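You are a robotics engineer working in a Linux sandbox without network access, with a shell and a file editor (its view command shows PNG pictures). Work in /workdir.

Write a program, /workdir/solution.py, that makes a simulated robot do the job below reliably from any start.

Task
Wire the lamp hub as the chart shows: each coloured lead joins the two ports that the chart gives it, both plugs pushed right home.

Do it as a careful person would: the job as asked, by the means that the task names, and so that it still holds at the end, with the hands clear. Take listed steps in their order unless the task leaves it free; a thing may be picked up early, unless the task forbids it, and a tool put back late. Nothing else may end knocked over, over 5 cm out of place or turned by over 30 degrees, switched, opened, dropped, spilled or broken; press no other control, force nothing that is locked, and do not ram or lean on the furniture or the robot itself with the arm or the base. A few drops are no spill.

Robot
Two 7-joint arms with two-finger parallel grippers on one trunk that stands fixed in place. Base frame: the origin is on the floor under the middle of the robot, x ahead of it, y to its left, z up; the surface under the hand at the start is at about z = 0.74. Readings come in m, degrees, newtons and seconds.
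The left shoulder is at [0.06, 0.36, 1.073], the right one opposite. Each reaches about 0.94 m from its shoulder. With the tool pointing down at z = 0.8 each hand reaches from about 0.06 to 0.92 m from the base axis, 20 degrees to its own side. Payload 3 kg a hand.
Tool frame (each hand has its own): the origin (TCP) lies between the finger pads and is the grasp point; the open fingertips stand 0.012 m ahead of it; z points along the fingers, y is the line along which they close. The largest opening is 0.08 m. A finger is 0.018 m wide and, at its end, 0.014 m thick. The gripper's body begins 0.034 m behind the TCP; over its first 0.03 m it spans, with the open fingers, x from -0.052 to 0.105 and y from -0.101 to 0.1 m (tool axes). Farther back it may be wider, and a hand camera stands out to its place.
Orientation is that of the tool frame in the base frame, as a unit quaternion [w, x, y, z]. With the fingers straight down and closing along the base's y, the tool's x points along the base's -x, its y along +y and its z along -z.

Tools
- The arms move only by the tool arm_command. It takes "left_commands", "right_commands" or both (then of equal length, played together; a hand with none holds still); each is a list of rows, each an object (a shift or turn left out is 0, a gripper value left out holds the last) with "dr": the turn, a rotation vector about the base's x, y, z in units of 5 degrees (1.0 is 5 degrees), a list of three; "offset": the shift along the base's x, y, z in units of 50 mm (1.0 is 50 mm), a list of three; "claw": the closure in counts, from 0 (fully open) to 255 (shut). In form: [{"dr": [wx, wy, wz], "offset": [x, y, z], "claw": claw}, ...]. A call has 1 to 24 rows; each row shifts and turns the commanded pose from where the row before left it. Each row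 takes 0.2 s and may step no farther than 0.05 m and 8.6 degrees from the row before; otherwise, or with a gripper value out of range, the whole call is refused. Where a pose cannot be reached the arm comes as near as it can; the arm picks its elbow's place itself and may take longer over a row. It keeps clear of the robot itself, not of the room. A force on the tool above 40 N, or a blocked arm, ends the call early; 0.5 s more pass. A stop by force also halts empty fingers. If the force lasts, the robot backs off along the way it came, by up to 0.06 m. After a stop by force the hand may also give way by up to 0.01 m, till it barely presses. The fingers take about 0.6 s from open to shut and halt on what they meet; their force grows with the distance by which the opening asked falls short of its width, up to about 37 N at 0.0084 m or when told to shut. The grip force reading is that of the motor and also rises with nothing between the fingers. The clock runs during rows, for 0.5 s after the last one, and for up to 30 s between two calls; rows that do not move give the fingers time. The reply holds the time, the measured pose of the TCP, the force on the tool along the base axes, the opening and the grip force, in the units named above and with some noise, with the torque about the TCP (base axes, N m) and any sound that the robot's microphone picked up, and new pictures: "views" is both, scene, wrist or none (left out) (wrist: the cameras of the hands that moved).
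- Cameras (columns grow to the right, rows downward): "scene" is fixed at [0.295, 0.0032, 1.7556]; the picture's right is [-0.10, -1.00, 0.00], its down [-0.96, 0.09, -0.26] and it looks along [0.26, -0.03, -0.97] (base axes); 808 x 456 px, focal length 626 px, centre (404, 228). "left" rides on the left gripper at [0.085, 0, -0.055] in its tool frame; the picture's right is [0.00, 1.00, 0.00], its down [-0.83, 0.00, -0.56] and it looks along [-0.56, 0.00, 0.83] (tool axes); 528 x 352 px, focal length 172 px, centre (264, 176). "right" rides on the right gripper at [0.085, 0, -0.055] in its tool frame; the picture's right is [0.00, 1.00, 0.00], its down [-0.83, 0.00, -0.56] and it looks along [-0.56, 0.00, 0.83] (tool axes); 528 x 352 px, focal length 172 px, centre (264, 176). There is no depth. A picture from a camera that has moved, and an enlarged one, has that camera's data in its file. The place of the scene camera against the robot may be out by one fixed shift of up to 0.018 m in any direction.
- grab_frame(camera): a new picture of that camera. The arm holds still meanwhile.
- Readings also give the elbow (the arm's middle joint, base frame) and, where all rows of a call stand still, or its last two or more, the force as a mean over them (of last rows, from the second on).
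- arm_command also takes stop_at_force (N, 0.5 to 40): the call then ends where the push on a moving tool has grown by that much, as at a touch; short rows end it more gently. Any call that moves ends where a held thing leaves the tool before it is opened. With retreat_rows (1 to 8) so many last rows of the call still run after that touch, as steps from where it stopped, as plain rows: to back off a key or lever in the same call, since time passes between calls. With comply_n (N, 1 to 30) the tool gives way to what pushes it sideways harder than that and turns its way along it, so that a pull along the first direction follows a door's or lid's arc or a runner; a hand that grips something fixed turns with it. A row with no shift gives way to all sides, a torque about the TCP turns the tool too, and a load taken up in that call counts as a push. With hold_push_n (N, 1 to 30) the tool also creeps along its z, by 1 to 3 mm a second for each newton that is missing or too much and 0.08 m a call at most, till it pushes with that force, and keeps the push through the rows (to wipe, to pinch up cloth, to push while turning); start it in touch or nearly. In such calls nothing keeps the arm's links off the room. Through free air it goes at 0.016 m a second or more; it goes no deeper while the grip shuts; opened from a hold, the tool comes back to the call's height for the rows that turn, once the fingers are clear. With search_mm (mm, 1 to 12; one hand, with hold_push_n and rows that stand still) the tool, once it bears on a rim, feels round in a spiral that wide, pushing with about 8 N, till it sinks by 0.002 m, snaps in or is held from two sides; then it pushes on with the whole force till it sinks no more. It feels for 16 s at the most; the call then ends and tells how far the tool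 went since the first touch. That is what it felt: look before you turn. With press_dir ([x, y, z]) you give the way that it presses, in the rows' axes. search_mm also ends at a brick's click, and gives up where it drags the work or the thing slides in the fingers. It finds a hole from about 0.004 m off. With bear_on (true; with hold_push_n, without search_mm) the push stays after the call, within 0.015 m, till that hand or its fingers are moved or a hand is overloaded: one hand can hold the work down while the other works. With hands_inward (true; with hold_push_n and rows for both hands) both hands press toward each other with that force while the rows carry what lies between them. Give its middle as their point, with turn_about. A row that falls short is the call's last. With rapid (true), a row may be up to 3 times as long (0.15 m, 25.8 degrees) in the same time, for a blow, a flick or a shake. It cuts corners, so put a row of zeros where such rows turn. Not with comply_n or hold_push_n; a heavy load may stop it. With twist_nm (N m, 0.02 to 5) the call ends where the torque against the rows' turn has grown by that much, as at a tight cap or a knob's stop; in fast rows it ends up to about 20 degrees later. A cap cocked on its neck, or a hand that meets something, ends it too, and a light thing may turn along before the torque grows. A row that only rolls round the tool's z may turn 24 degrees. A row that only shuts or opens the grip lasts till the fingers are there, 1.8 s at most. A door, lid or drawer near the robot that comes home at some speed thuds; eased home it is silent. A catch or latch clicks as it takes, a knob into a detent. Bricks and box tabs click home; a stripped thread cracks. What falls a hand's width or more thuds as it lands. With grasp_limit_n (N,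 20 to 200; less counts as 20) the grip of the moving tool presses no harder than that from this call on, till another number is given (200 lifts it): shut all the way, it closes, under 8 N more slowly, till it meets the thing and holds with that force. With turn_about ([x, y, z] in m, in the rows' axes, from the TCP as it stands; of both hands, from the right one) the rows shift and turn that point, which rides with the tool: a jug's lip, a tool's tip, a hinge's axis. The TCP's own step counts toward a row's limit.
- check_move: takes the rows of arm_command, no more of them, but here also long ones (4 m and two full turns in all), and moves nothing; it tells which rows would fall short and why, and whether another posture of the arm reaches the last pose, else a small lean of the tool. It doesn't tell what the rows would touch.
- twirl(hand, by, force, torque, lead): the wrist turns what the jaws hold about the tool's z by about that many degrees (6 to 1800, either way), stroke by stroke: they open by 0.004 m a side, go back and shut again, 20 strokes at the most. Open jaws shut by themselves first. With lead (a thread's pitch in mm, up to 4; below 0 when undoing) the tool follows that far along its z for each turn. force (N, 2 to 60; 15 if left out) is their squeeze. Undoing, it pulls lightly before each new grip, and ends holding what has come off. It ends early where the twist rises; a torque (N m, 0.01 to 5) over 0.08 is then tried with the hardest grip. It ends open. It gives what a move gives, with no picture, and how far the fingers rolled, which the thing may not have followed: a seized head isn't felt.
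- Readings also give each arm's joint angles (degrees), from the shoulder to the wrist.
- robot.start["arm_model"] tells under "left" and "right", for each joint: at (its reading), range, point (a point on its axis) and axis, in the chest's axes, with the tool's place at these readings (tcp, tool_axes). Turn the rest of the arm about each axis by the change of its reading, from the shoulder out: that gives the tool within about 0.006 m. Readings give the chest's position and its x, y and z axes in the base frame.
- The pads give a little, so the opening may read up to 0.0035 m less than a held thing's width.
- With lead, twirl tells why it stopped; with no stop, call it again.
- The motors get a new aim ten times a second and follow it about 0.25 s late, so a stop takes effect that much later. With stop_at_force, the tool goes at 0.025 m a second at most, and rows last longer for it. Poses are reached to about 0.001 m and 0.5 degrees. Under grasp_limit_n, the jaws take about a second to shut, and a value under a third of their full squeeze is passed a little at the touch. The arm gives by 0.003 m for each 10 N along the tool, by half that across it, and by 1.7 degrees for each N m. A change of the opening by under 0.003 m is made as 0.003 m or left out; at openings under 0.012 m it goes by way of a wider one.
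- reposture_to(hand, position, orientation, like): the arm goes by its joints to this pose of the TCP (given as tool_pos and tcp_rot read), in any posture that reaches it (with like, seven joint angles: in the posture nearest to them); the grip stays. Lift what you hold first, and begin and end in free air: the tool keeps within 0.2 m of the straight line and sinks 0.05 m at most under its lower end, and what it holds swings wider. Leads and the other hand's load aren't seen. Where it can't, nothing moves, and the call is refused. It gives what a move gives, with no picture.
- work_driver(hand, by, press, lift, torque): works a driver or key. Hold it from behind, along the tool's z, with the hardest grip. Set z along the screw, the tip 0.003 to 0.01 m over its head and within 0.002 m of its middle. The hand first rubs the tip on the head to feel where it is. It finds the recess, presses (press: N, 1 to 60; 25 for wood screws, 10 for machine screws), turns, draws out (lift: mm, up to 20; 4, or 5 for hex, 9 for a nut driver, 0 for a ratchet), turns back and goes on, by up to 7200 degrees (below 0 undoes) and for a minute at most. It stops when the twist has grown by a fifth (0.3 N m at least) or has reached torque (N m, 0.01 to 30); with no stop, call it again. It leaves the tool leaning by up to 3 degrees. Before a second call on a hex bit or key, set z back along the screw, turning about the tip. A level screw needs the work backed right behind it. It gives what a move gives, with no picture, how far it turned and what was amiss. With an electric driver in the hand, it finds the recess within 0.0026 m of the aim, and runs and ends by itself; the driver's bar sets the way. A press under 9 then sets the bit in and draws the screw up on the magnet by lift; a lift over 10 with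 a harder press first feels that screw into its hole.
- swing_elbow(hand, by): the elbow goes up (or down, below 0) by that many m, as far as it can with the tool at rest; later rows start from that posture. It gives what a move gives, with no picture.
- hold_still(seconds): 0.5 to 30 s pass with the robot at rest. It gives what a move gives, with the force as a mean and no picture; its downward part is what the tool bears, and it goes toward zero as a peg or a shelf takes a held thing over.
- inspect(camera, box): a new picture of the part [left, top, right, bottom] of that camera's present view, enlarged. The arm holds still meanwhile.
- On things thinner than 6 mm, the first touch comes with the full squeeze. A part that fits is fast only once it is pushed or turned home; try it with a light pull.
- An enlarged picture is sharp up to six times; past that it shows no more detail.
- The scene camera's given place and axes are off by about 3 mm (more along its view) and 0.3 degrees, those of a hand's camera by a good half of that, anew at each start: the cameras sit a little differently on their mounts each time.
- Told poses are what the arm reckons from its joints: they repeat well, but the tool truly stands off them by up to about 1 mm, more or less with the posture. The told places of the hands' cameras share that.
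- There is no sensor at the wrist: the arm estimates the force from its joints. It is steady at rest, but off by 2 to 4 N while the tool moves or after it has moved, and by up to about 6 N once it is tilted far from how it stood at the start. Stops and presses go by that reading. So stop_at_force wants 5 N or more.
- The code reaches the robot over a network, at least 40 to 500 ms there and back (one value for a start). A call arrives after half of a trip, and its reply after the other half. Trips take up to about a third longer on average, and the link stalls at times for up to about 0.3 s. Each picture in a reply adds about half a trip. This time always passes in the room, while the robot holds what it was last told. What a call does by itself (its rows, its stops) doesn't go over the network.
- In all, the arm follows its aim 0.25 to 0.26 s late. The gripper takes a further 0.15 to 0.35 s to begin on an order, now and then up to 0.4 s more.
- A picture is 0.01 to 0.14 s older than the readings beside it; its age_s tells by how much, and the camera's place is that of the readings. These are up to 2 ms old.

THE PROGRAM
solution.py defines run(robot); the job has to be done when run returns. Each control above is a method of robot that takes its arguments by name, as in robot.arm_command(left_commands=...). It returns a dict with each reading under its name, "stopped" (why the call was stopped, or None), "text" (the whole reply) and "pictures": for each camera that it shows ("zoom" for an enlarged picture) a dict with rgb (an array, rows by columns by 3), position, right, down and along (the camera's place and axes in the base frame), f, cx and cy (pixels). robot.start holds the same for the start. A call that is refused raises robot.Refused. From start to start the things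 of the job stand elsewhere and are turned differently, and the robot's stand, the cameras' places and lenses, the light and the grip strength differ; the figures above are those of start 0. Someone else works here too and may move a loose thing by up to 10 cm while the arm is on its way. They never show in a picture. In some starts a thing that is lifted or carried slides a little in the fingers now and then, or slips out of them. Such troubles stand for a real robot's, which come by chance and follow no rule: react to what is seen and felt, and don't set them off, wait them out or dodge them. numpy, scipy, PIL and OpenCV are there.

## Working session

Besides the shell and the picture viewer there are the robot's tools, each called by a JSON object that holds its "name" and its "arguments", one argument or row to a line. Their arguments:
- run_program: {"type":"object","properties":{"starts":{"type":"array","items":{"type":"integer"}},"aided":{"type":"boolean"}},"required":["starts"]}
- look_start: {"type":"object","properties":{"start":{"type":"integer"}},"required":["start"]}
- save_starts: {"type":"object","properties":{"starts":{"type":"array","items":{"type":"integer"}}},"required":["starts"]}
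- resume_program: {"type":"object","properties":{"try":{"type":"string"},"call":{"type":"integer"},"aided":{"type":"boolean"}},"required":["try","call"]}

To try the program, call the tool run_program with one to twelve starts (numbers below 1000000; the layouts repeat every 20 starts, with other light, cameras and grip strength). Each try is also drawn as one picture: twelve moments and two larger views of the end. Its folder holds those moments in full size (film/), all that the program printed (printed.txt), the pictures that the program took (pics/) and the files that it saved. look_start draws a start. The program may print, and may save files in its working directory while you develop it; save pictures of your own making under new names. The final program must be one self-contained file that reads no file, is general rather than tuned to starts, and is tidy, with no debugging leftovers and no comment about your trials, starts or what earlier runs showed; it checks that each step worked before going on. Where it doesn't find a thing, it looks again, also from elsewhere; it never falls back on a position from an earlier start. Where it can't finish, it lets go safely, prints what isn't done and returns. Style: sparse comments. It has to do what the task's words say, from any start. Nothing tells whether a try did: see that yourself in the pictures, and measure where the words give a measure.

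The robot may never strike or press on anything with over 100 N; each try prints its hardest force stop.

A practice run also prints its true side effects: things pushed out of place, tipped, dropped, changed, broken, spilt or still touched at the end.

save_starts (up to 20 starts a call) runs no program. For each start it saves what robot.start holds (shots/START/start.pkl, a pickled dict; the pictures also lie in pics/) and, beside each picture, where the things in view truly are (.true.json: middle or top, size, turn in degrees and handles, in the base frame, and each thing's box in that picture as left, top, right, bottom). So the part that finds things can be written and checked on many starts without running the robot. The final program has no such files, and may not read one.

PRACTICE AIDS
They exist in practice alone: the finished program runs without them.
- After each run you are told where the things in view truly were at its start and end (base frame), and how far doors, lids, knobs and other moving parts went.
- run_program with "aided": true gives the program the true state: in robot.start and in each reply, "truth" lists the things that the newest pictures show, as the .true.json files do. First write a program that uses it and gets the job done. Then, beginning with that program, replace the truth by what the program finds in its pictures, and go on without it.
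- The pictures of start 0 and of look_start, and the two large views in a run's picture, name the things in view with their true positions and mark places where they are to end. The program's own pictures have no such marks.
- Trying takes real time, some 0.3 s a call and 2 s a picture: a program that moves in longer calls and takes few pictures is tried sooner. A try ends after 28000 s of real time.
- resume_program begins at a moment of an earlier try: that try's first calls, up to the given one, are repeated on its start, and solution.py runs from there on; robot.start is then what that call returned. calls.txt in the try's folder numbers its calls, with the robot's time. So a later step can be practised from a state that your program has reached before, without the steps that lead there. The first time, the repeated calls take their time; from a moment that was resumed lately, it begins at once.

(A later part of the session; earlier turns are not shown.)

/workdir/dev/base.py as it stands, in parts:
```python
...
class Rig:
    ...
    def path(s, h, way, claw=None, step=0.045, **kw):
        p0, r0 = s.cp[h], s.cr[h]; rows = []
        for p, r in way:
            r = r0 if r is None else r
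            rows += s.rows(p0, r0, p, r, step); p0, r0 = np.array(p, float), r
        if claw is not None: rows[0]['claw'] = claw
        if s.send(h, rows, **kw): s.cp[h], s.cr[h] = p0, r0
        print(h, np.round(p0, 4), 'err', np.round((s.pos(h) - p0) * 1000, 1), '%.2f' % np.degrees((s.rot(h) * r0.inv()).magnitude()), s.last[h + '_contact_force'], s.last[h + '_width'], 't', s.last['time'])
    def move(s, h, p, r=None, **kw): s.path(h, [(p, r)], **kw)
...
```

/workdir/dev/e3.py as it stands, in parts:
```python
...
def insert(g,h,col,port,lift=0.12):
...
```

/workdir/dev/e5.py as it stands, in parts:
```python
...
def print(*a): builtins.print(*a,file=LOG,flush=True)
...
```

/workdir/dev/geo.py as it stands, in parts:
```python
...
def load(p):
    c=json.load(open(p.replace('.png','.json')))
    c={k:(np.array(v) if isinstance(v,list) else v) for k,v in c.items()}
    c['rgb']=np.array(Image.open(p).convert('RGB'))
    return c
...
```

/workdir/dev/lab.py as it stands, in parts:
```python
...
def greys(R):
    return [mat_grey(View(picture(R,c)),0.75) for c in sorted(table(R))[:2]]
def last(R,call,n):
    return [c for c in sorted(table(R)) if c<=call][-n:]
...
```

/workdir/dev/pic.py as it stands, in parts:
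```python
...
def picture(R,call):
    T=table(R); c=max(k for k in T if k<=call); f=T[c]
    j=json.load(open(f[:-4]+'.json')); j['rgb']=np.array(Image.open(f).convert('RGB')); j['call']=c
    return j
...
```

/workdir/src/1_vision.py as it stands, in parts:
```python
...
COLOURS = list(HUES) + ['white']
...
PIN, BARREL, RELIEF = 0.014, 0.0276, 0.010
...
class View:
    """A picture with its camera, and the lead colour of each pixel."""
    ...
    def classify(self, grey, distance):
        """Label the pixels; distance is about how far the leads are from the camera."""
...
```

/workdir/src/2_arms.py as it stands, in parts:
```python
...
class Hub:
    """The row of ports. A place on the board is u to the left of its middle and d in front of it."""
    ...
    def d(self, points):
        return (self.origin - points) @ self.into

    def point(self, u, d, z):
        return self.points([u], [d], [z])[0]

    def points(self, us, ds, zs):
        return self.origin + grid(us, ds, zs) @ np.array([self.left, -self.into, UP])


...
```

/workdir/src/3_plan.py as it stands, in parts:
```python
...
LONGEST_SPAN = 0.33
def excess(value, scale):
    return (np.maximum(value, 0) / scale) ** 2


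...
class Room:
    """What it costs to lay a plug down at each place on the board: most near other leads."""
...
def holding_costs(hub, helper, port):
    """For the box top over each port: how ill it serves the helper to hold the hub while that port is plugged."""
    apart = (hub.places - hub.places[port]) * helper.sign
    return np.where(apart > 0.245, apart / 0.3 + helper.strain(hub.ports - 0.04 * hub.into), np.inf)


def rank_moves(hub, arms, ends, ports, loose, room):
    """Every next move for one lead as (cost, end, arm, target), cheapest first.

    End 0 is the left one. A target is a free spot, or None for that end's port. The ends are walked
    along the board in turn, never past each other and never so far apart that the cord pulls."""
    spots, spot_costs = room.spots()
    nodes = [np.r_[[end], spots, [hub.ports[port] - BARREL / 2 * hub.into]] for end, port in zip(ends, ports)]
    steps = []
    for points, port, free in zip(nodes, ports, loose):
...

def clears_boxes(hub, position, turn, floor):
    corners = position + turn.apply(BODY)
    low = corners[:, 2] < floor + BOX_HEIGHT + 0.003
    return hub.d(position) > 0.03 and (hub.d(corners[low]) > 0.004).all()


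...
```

```bash
cd /workdir && cat dev/pic.py; ls runs/009_start100/pics | head -80 | tr '\n' ' '
```

```text
import sys,glob,json,os,numpy as np
from PIL import Image, ImageDraw
def table(R):
    calls=[int(l.split()[0]) for l in open(R+'/calls.txt') if l.split()[-1]=='inspect']
    fs=sorted(glob.glob(R+'/pics/*_zoom.png'),key=lambda f:int(os.path.basename(f).split('_')[0]))
    return dict(zip(calls,fs))
def picture(R,call):
    T=table(R); c=max(k for k in T if k<=call); f=T[c]
    j=json.load(open(f[:-4]+'.json')); j['rgb']=np.array(Image.open(f).convert('RGB')); j['call']=c
    return j
if __name__=='__main__':
    R='/workdir/runs/'+sys.argv[1]; cols=int(sys.argv[2]); ims=[]
    for a in sys.argv[3:]:
        if ':' in a: r,a=a.split(':'); R='/workdir/runs/'+r
        p=picture(R,int(a)); im=Image.fromarray(p['rgb']); ImageDraw.Draw(im).text((4,4),str(p['call']),fill=(255,255,0)); ims.append(im)
    w,h=528,352; M=Image.new('RGB',(w*cols,h*((len(ims)+cols-1)//cols)))
    for k,i in enumerate(ims): M.paste(i,((k%cols)*w,(k//cols)*h))
    M.save('/workdir/v/a.png')
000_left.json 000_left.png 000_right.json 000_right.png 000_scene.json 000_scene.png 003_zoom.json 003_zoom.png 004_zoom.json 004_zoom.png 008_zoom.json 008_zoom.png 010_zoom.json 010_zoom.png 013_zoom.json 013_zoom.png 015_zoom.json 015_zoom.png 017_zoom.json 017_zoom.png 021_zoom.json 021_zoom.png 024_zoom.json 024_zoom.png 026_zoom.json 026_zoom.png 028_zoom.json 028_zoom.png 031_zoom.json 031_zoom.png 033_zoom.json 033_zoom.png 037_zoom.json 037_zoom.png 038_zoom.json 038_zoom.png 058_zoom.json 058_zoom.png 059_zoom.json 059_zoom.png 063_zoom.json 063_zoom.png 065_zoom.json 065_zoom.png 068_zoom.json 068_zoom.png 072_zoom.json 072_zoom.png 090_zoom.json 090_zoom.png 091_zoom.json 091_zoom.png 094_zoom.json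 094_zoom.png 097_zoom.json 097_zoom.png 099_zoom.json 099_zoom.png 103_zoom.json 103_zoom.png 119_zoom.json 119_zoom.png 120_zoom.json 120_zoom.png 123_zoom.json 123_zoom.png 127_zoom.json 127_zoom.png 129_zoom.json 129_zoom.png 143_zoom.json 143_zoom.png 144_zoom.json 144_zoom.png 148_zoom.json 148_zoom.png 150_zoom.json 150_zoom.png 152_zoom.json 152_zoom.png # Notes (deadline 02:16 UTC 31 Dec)
```

```bash
cd /workdir && python dev/pic.py 009_start100 3 71 72 95 96 100 102 104 117 193 && awk -F'[][ ]' '$2>=303 && $2<=306' runs/009_start102/log.txt | cut -c1-420; grep -h 'passed its limit' runs/009_start10*/log.txt | cut -c1-200
```

```text
[303 489]    > left {'stop_at_force': 12} at [0.5294 0.2222 0.8159] F [-1.5 -0.5  0.6] w 0.0101  
[304 492]    > right  at [ 0.5997 -0.0864  0.8619] F [-0.4 -0.2  0. ] w 0.0  
[305 495]    > right {'stop_at_force': 7} at [ 0.6003 -0.0865  0.8283] F [-0.2 -0.8  1.2] w 0.0101 STOP ['stopped in row 11 (right hand): the force on the tool passed its limit at 40 N (the readings are from after the stop); the commanded pose is now the measured one']
[306 496]    > right {'hold_push_n': 25, 'press_dir': [0, 0, -1], 'bear_on': True} at [ 0.6002 -0.0856  0.828 ] F [-2.8 -3.2 24.5] w 0.0  
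[306 496] holding at -0.1641193644604454 [ 0.6002 -0.0856  0.828 ] [-2.8 -3.2 24.5]
[146 228]    > left {'stop_at_force': 8} at [0.3733 0.1004 0.7624] F [0.2 0.8 1.5] w 0.0218 STOP ['stopped in row 5 (left hand): the force on the tool passed its limit at 40 N (the readings are from a
[305 495]    > right {'stop_at_force': 7} at [ 0.6003 -0.0865  0.8283] F [-0.2 -0.8  1.2] w 0.0101 STOP ['stopped in row 11 (right hand): the force on the tool passed its limit at 40 N (the readings a
[36 50]    > left {'stop_at_force': 6} at [0.4555 0.1921 0.7628] F [-0.7 -0.1 -1.3] w 0.0 STOP ['stopped in row 13 (left hand): the force on the tool passed its limit at 40 N (the readings are from af
[102 157]    > left  at [ 0.5146 -0.1507  0.7635] F [ 0.2 -1.9  0.9] w 0.0099 STOP ['stopped in row 1 (left hand): the force on the tool passed its limit at 51 N (the readings are from after the stop)
[176 274]    > left {'stop_at_force': 7} at [ 0.5988 -0.1276  0.8291] F [-1.7 -0.5 -0.2] w 0.0101 STOP ['stopped in row 11 (left hand): the force on the tool passed its limit at 40 N (the readings are
[296 460]    > left {'stop_at_force': 7} at [0.5988 0.1427 0.8292] F [-0.7  0.5 -0.8] w 0.0015 STOP ['stopped in row 12 (left hand): the force on the tool passed its limit at 40 N (the readings are fr
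```

View /workdir/v/a.png

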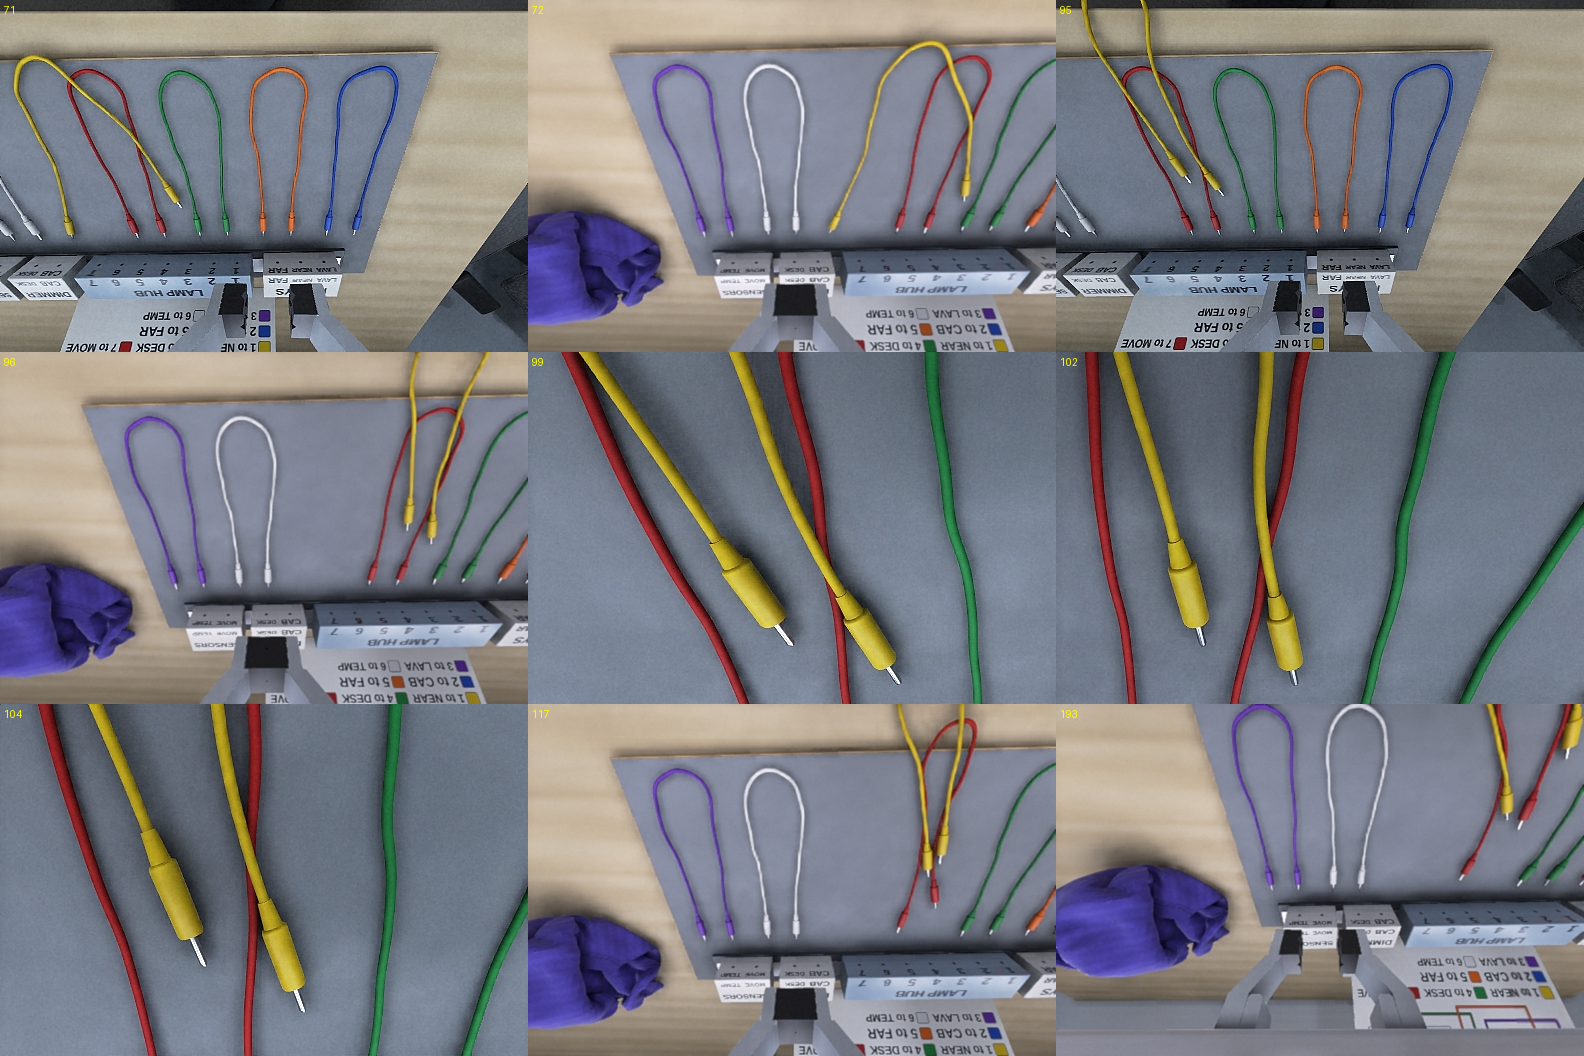

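```bash
cd /workdir
python dev/pic.py 009_start103 3 87 88 95 156 157 252 253 283 316
```

```text
(no output)
```

View /workdir/v/a.png

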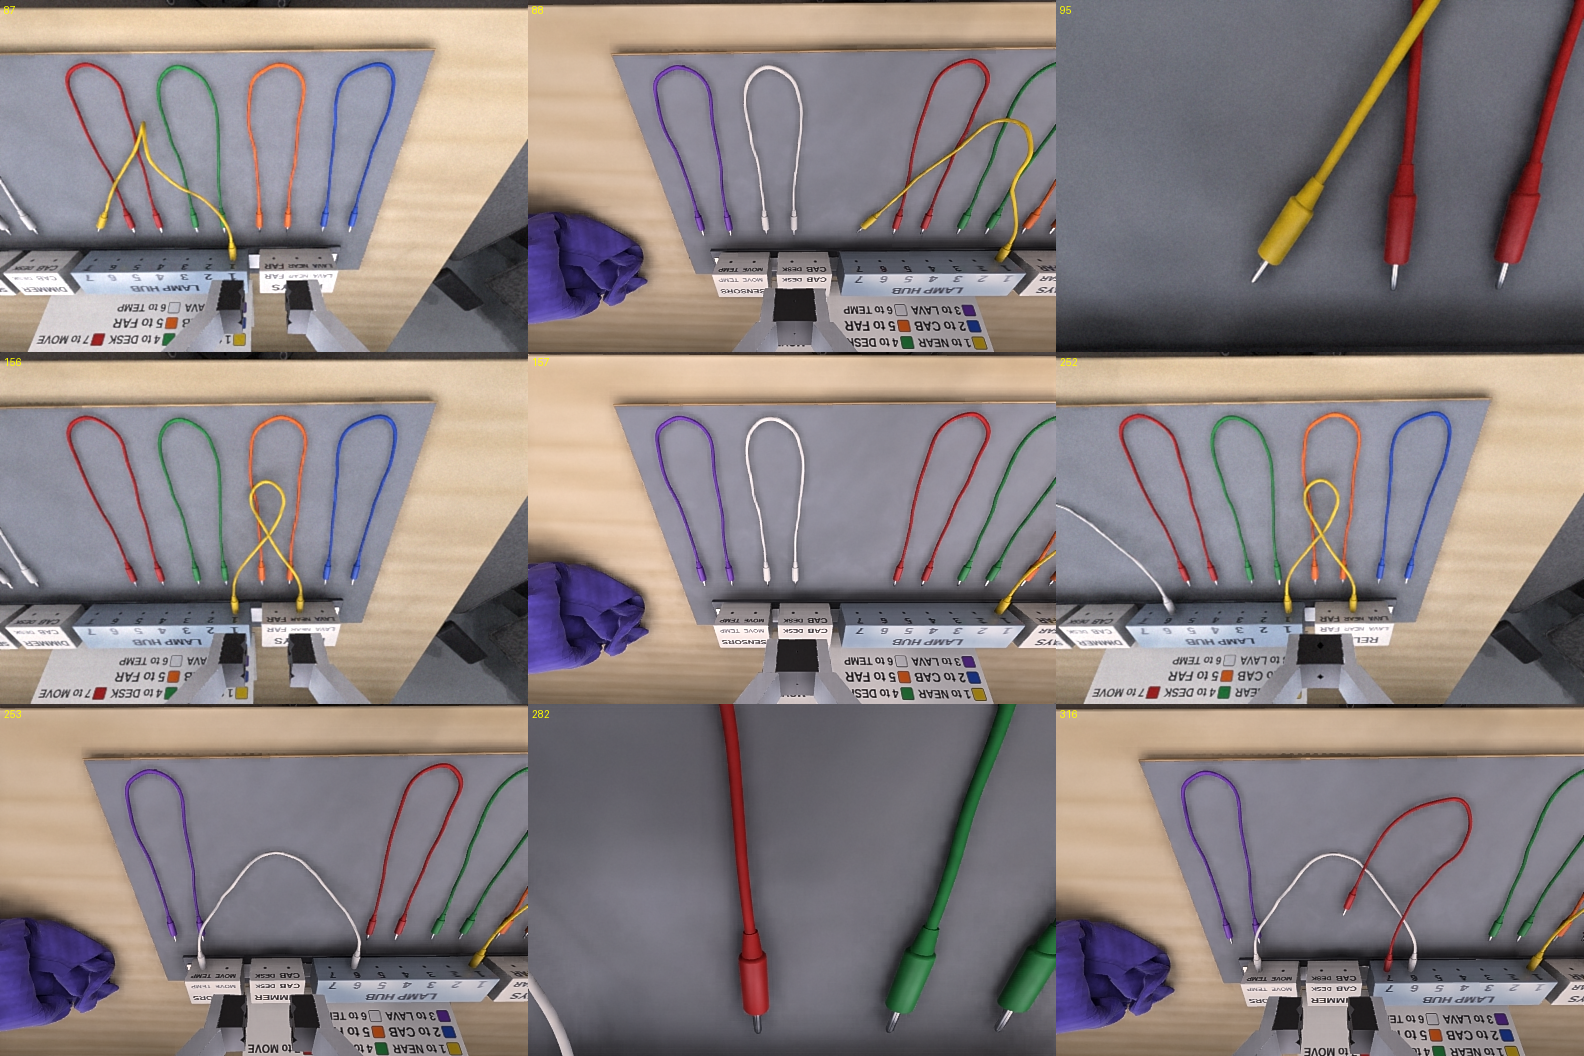

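```bash
cd /workdir && cat dev/t9.py dev/t10.py dev/lab.py; python - <<'E'
import json,glob
for s in range(20):
    f=glob.glob(f'/workdir/shots/{s}/pics/*scene.true.json')[0]
    j=json.load(open(f))
    L=j if isinstance(j,list) else j.get('things',j)
    g=[t for t in L if t['name']=='green jack plug']
    p=[t.get('middle') for t in g]
    print(s,[round(p[0][0]+0.061,3),round((p[0][1]+p[1][1])/2-0.106,3)] if len(p)==2 else None,end='; ')
E
```

```text
# offline: planner and grasp choice on saved pictures
import sys; sys.path.insert(0,'/workdir/dev')
from lab import *
import time
R='/workdir/runs/008_start31'; G=greys(R)
places=np.array([0.2958,0.2558,0.2158,0.1457,0.1058,0.0657,0.0257,-0.0142,-0.0542,-0.0943,-0.1642,-0.2043,-0.2694,-0.3095])
hub=Hub(np.c_[np.full(14,0.7267),0.0529+places,np.full(14,0.784)])
takes=['purple','yellow','orange','yellow','blue','purple','green','orange','white','red','blue','green','red','white']
lying=dict(blue=(350,302),orange=(240,192),green=(130,82),red=(20,-28),yellow=(-90,-138),white=(-200,-248),purple=(-310,-358))
P={c:[np.r_[hub.point(u/1e3,0.062,0.755),0,0] for u in us] for c,us in lying.items()}
print(wiring_order(hub,takes,P))
class A(Arm):
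    def __init__(s,side): s.side=side; s.sign=1 if side=='left' else -1; s.shoulder=np.array([0.06,0.36*s.sign,0])
arms=[A('left'),A('right')]
for call,colour in ((48,'yellow'),(201,'red'),(453,'green'),(589,'orange'),(864,'blue'),(969,'purple')):
    vs=[View(picture(R,c)).classify(g,0.35) for c,g in zip(last(R,call,2),G)]
    room=Room(hub,vs,0.75,COLOURS.index(colour)); ports=[k for k,c in enumerate(takes) if c==colour]
    ends=[p[:3] for p in P[colour]]; loose=[True,True]; out=[]; t=time.time()
    while any(loose):
        c,e,a,tg=rank_moves(hub,arms,ends,ports,loose,room)[0]
        if tg is None: loose[e]=False; ends[e]=hub.ports[ports[e]]; out.append('%d%s->P%d (%.1f)'%(e,a.side[0],ports[e],c))
        else: ends[e]=tg; out.append('%d%s->(%d,%d) (%.1f)'%(e,a.side[0],hub.u(tg)*1e3,hub.d(tg)*1e3,c))
    print(colour,*out,'%.2fs'%(time.time()-t))
for p in range(14): print(p,[ (int(np.argmin(holding_costs(hub,h,p))),round(holding_costs(hub,h,p).min(),1)) for h in arms[::-1]],end=' ')
# offline: study + grasp choice on saved close views: RUN l|r colour call rough(x,y,yaw) floor
import sys; sys.path.insert(0,'/workdir/dev')
from lab import *
import time
places=np.array([0.2958,0.2558,0.2158,0.1457,0.1058,0.0657,0.0257,-0.0142,-0.0542,-0.0943,-0.1642,-0.2043,-0.2694,-0.3095])
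class A(Arm):
    def __init__(s,side): s.side=side; s.sign=1 if side=='left' else -1; s.shoulder=np.array([0.06,0.36*s.sign,0]); s.floor=0.7503; s.seen_floor=0.7476; s.seen_middle=0.0
R='/workdir/runs/008_start31'; G=greys(R)
hub=Hub(np.c_[np.full(14,0.7267),0.0529+places,np.full(14,0.784)])
for side,colour,call,rough in (('left','yellow',55,(.6615,-.036,0)),('left','yellow',103,(.587,.09,28)),('left','green',508,(.6777,.1765,5)),('left','orange',640,(.671,.298,8)),('left','orange',804,(.6198,.117,-75)),('right','white',1175,(.654,-.152,-184)),('left','purple',1048,(.5995,-.156,-48))):
    vs=[View(picture(R,c)).classify(G[side=='right'],0.16) for c in last(R,call,3)]; t=time.time()
    r=np.array([rough[0],rough[1],.7557,rough[2],0]); p=triangulate_plug(vs,colour,r,0.7557); print(colour,p)
    if p is None: continue
    pts,lab_=carve(vs,p[:3]-0.028*heading(p[3]),0.75); choose_grasp(hub,A(side),p,pts,lab_==COLOURS.index(colour),[]); print('   %.1fs'%(time.time()-t))
import sys,re; sys.path.insert(0,'/workdir/dev')
from pic import picture,table
from PIL import Image
import glob
exec(''.join(open(f).read() for f in sorted(glob.glob('/workdir/src/[123]*.py'))))
def log(*a): print(*a)
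np.set_printoptions(precision=4,suppress=True,linewidth=200)
PAL=np.array([[255,0,0],[255,140,0],[255,255,0],[0,200,0],[0,80,255],[170,0,255],[255,255,255],[60,0,60],[0,0,0]],np.uint8)
def greys(R):
    return [mat_grey(View(picture(R,c)),0.75) for c in sorted(table(R))[:2]]
def last(R,call,n):
    return [c for c in sorted(table(R)) if c<=call][-n:]
def mont(ims,cols,out='/workdir/v/a.png'):
    ims=list(ims)+[np.zeros_like(ims[0])]*(-len(ims)%cols)
    Image.fromarray(np.vstack([np.hstack(ims[i:i+cols]) for i in range(0,len(ims),cols)])).save(out)
if __name__=='__main__':
    R='/workdir/runs/'+sys.argv[1]; G=greys(R)[sys.argv[2]=='r']; ims=[]
    for c in sys.argv[3:]:
        vs=[View(picture(R,k)).classify(G,0.16) for k in last(R,int(c),3)]
        ims+=[v.rgb.astype(np.uint8) for v in vs]+[PAL[v.labels] for v in vs]
    mont(ims,3)Traceback (most recent call last):
  File "<stdin>", line 8, in <module>
TypeError: 'NoneType' object is not subscriptable
```

```bash
cd /workdir && python - <<'E'
import json,glob
out=[]
for s in range(20):
    for f in sorted(glob.glob(f'/workdir/shots/{s}/pics/*.true.json')):
        j=json.load(open(f))
        L=j if isinstance(j,list) else j.get('things',j)
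        g=[t for t in L if t['name']=='green jack plug']
        if len(g)==2:
            if s==0: print(g[0])
            p=[t.get('middle') or t.get('centre') or t.get('position') or [v for k,v in t.items() if isinstance(v,list) and len(v)==3][0] for t in g]
            out.append((round(p[0][0]+0.061,3),round((p[0][1]+p[1][1])/2-0.106,3))); break
print(out)
E
```

```text
{'name': 'green jack plug', 'centre': [0.567, 0.068, 0.755], 'size': [0.011, 0.011, 0.051], 'yaw': -89.0, 'tilt': 90, 'foot_top_z': [0.75, 0.761], 'box': [199, 59, 208, 89]}
[(0.628, -0.062), (0.679, 0.02), (0.579, 0.077), (0.576, -0.077), (0.63, 0.079), (0.579, -0.034), (0.677, 0.086), (0.684, -0.011), (0.675, 0.017), (0.576, 0.118), (0.584, -0.063), (0.726, 0.052), (0.726, -0.03), (0.628, 0.016), (0.579, 0.104), (0.632, 0.101), (0.683, 0.038), (0.685, 0.037), (0.579, -0.069), (0.585, 0.005)]
```

```bash
cd /workdir && python - <<'E'
import re
p='src/3_plan.py'; s=open(p).read()
a=s.index('def rank_moves'); b=s.index('def clears_boxes')
s=s[:a]+'''def rank_moves(hub, arms, ends, ports, room):
    """Every next move for one lead as (cost, end, arm, target), cheapest first.

    Its loose ends come first, one for each of its open ports. A target is a port's number or a free
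    spot, where the other arm can take over or the cord is given slack. Moving one end turns and
    shoves the other, the more so the farther apart they are."""
    spots, spot_costs = room.spots()
    nodes = [np.r_[[end], spots, hub.ports[ports] - BARREL / 2 * hub.into] for end in ends]
    lying = np.arange(len(nodes[0])) <= len(spots)
    arrival = [np.r_[np.inf, 1 + spot_costs, [min(holding_costs(hub, helper, port).min() - 0.8, 6) for port in ports]]
               for helper in arms[::-1]]
    costs = []
    for end, (own, other) in enumerate([nodes, nodes[::-1]]):
        strain = np.array([arm.strain(own) for arm in arms])
        way = np.linalg.norm(own[:, None] - own, axis=-1)
        possible = lying[:, None] & ~(lying & (way < 0.04)) & (end < len(ports))
        step = np.where(possible, 1 + way + strain[:, :, None] + (strain + arrival)[:, None], np.inf)
        span = np.linalg.norm((own[:, None] - other)[..., :2], axis=-1)
        shove = excess(span - 0.2, 0.08) + excess(0.1 - span, 0.025) + 0.8 * (hub.d(other) > 0.09)
        pull = lying * (len(ports) > 1) * shove + excess(span + 0.012 * lying[:, None] - LONGEST_SPAN, 0.008)
        side = hub.u(own)[:, None] > hub.u(other)
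        costs.append(step[..., None] + pull + 0.3 * (side[:, None] != side))

    rest = np.full((len(lying),) * 2, np.inf)
    rest[([-1, -2], [-2, -1]) if len(ports) > 1 else (-1, 0)] = 0
    for _ in range(10):
        rest = np.minimum(rest, np.minimum((costs[0] + rest).min((0, 2)), (costs[1] + rest.T).min((0, 2)).T))
    moves = [(costs[end][k, 0, j, 0] + (rest.T if end else rest)[j, 0], end, arm, target)
             for end in (0, 1) for k, arm in enumerate(arms) for j, target in enumerate([*spots, *ports], 1)]
    return sorted((move for move in moves if np.isfinite(move[0])), key=lambda move: move[0])


'''+s[b:]
open(p,'w').write(s)
E
cat > dev/t9.py <<'E'
# offline: planner on saved pictures, moved to every layout
import sys; sys.path.insert(0,'/workdir/dev')
from lab import *
import time, collections
R='/workdir/runs/008_start31'; G=greys(R)
places=np.array([0.2958,0.2558,0.2158,0.1457,0.1058,0.0657,0.0257,-0.0142,-0.0542,-0.0943,-0.1642,-0.2043,-0.2694,-0.3095])
hub0=Hub(np.c_[np.full(14,0.7267),0.0529+places,np.full(14,0.784)])
takes=['purple','yellow','orange','yellow','blue','purple','green','orange','white','red','blue','green','red','white']
lying=dict(blue=(350,302),orange=(240,192),green=(130,82),red=(20,-28),yellow=(-90,-138),white=(-200,-248),purple=(-310,-358))
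LAY=[(0.628, -0.062), (0.679, 0.02), (0.579, 0.077), (0.576, -0.077), (0.63, 0.079), (0.579, -0.034), (0.677, 0.086), (0.684, -0.011), (0.675, 0.017), (0.576, 0.118), (0.584, -0.063), (0.726, 0.052), (0.726, -0.03), (0.628, 0.016), (0.579, 0.104), (0.632, 0.101), (0.683, 0.038), (0.685, 0.037), (0.579, -0.069), (0.585, 0.005)]
class A(Arm):
    def __init__(s,side): s.side=side; s.sign=1 if side=='left' else -1; s.shoulder=np.array([0.06,0.36*s.sign,0])
arms=[A('left'),A('right')]
for call,colour in ((48,'yellow'),(201,'red'),(453,'green'),(589,'orange'),(864,'blue'),(969,'purple')):
    vs=[View(picture(R,c)).classify(g,0.35) for c,g in zip(last(R,call,2),G)]
    room=Room(hub0,vs,0.75,COLOURS.index(colour)); base=room.points.copy(); plans=collections.defaultdict(list)
    for k,(x,y) in enumerate(LAY):
        shift=np.array([x-0.7267,y-0.0529,0]); hub=Hub(hub0.ports+shift); room.points=base+shift
        ports=[k for k,c in enumerate(takes) if c==colour]
        ends=[hub.point(u/1e3,0.062,0.755) for u in lying[colour]]; out=[]; c0=None
        while ports and len(out)<9:
            c,e,a,tg=rank_moves(hub,arms,ends,ports,room)[0]; c0=c0 or c
            u=round(hub.u(ends[e])*1e3)
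            if np.isscalar(tg): ports.remove(tg); ends=[ends[1-e],hub.ports[tg]]; out.append('%d%s>P%d'%(u,a.side[0],hub.places[tg]*1e3))
            else: ends[e]=tg; out.append('%d%s>(%d,%d)'%(u,a.side[0],hub.u(tg)*1e3,hub.d(tg)*1e3))
        plans[' '.join(out)].append('%d:%.0f'%(k,c0))
    for p,v in plans.items(): print(colour,p,'|',*v)
E
time python dev/t9.py
```

```text
yellow -138l>P145 -90l>P255 | 0:4 1:4 2:4 3:4 4:4 5:4 6:4 7:4 8:4 9:4 10:4 11:4 13:4 14:4 15:4 16:4 17:4 18:4 19:4
yellow -138r>(50,118) 50l>P145 -90l>P255 | 12:7
red -28r>P-94 20r>P-269 | 0:3 1:3 2:3 3:3 4:3 5:3 6:3 7:3 8:3 9:3 10:3 11:3 12:3 13:3 14:3 15:3 16:3 17:3 18:3 19:3
green 82r>P25 130r>P-204 | 0:3 1:3 2:3 3:3 4:3 5:3 7:3 8:3 9:3 10:3 12:3 13:3 14:3 15:4 16:4 17:4 18:3 19:3
green 130l>P25 82r>P-204 | 6:5
green 82l>P25 130l>(20,118) 20r>P-204 | 11:5
orange 240l>P-14 192l>P215 | 0:3 1:3 2:3 3:3 4:3 5:3 6:3 7:3 8:3 9:3 10:3 11:3 12:3 13:3 14:3 15:3 16:3 17:3 18:3 19:3
blue 350l>P105 302r>P-164 | 0:5 3:4 5:5 10:4 18:4
blue 350l>P105 302l>(128,134) 128r>P-164 | 1:6 4:6 6:6 7:6 8:6 11:6 12:6 15:6 16:6 17:6
blue 350l>P105 302l>(-69,118) -70r>P-164 | 2:6 9:6 14:6
blue 350l>P105 302l>(230,120) 230r>P-164 | 13:6 19:6
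purple -358r>(-53,118) -310r>(124,138) -54l>P65 124l>P295 | 0:10 1:10 3:10 5:10 6:10 7:10 8:10 10:10 11:10 12:10 13:10 16:10 17:10 18:10 19:10
purple -358r>(-53,118) -310l>P65 -54l>P295 | 2:8 4:9 14:8 15:8
purple -358l>(-53,118) -310l>P65 -54l>P295 | 9:8
real	0m1.858s
user	0m1.819s
sys	0m0.145s
```

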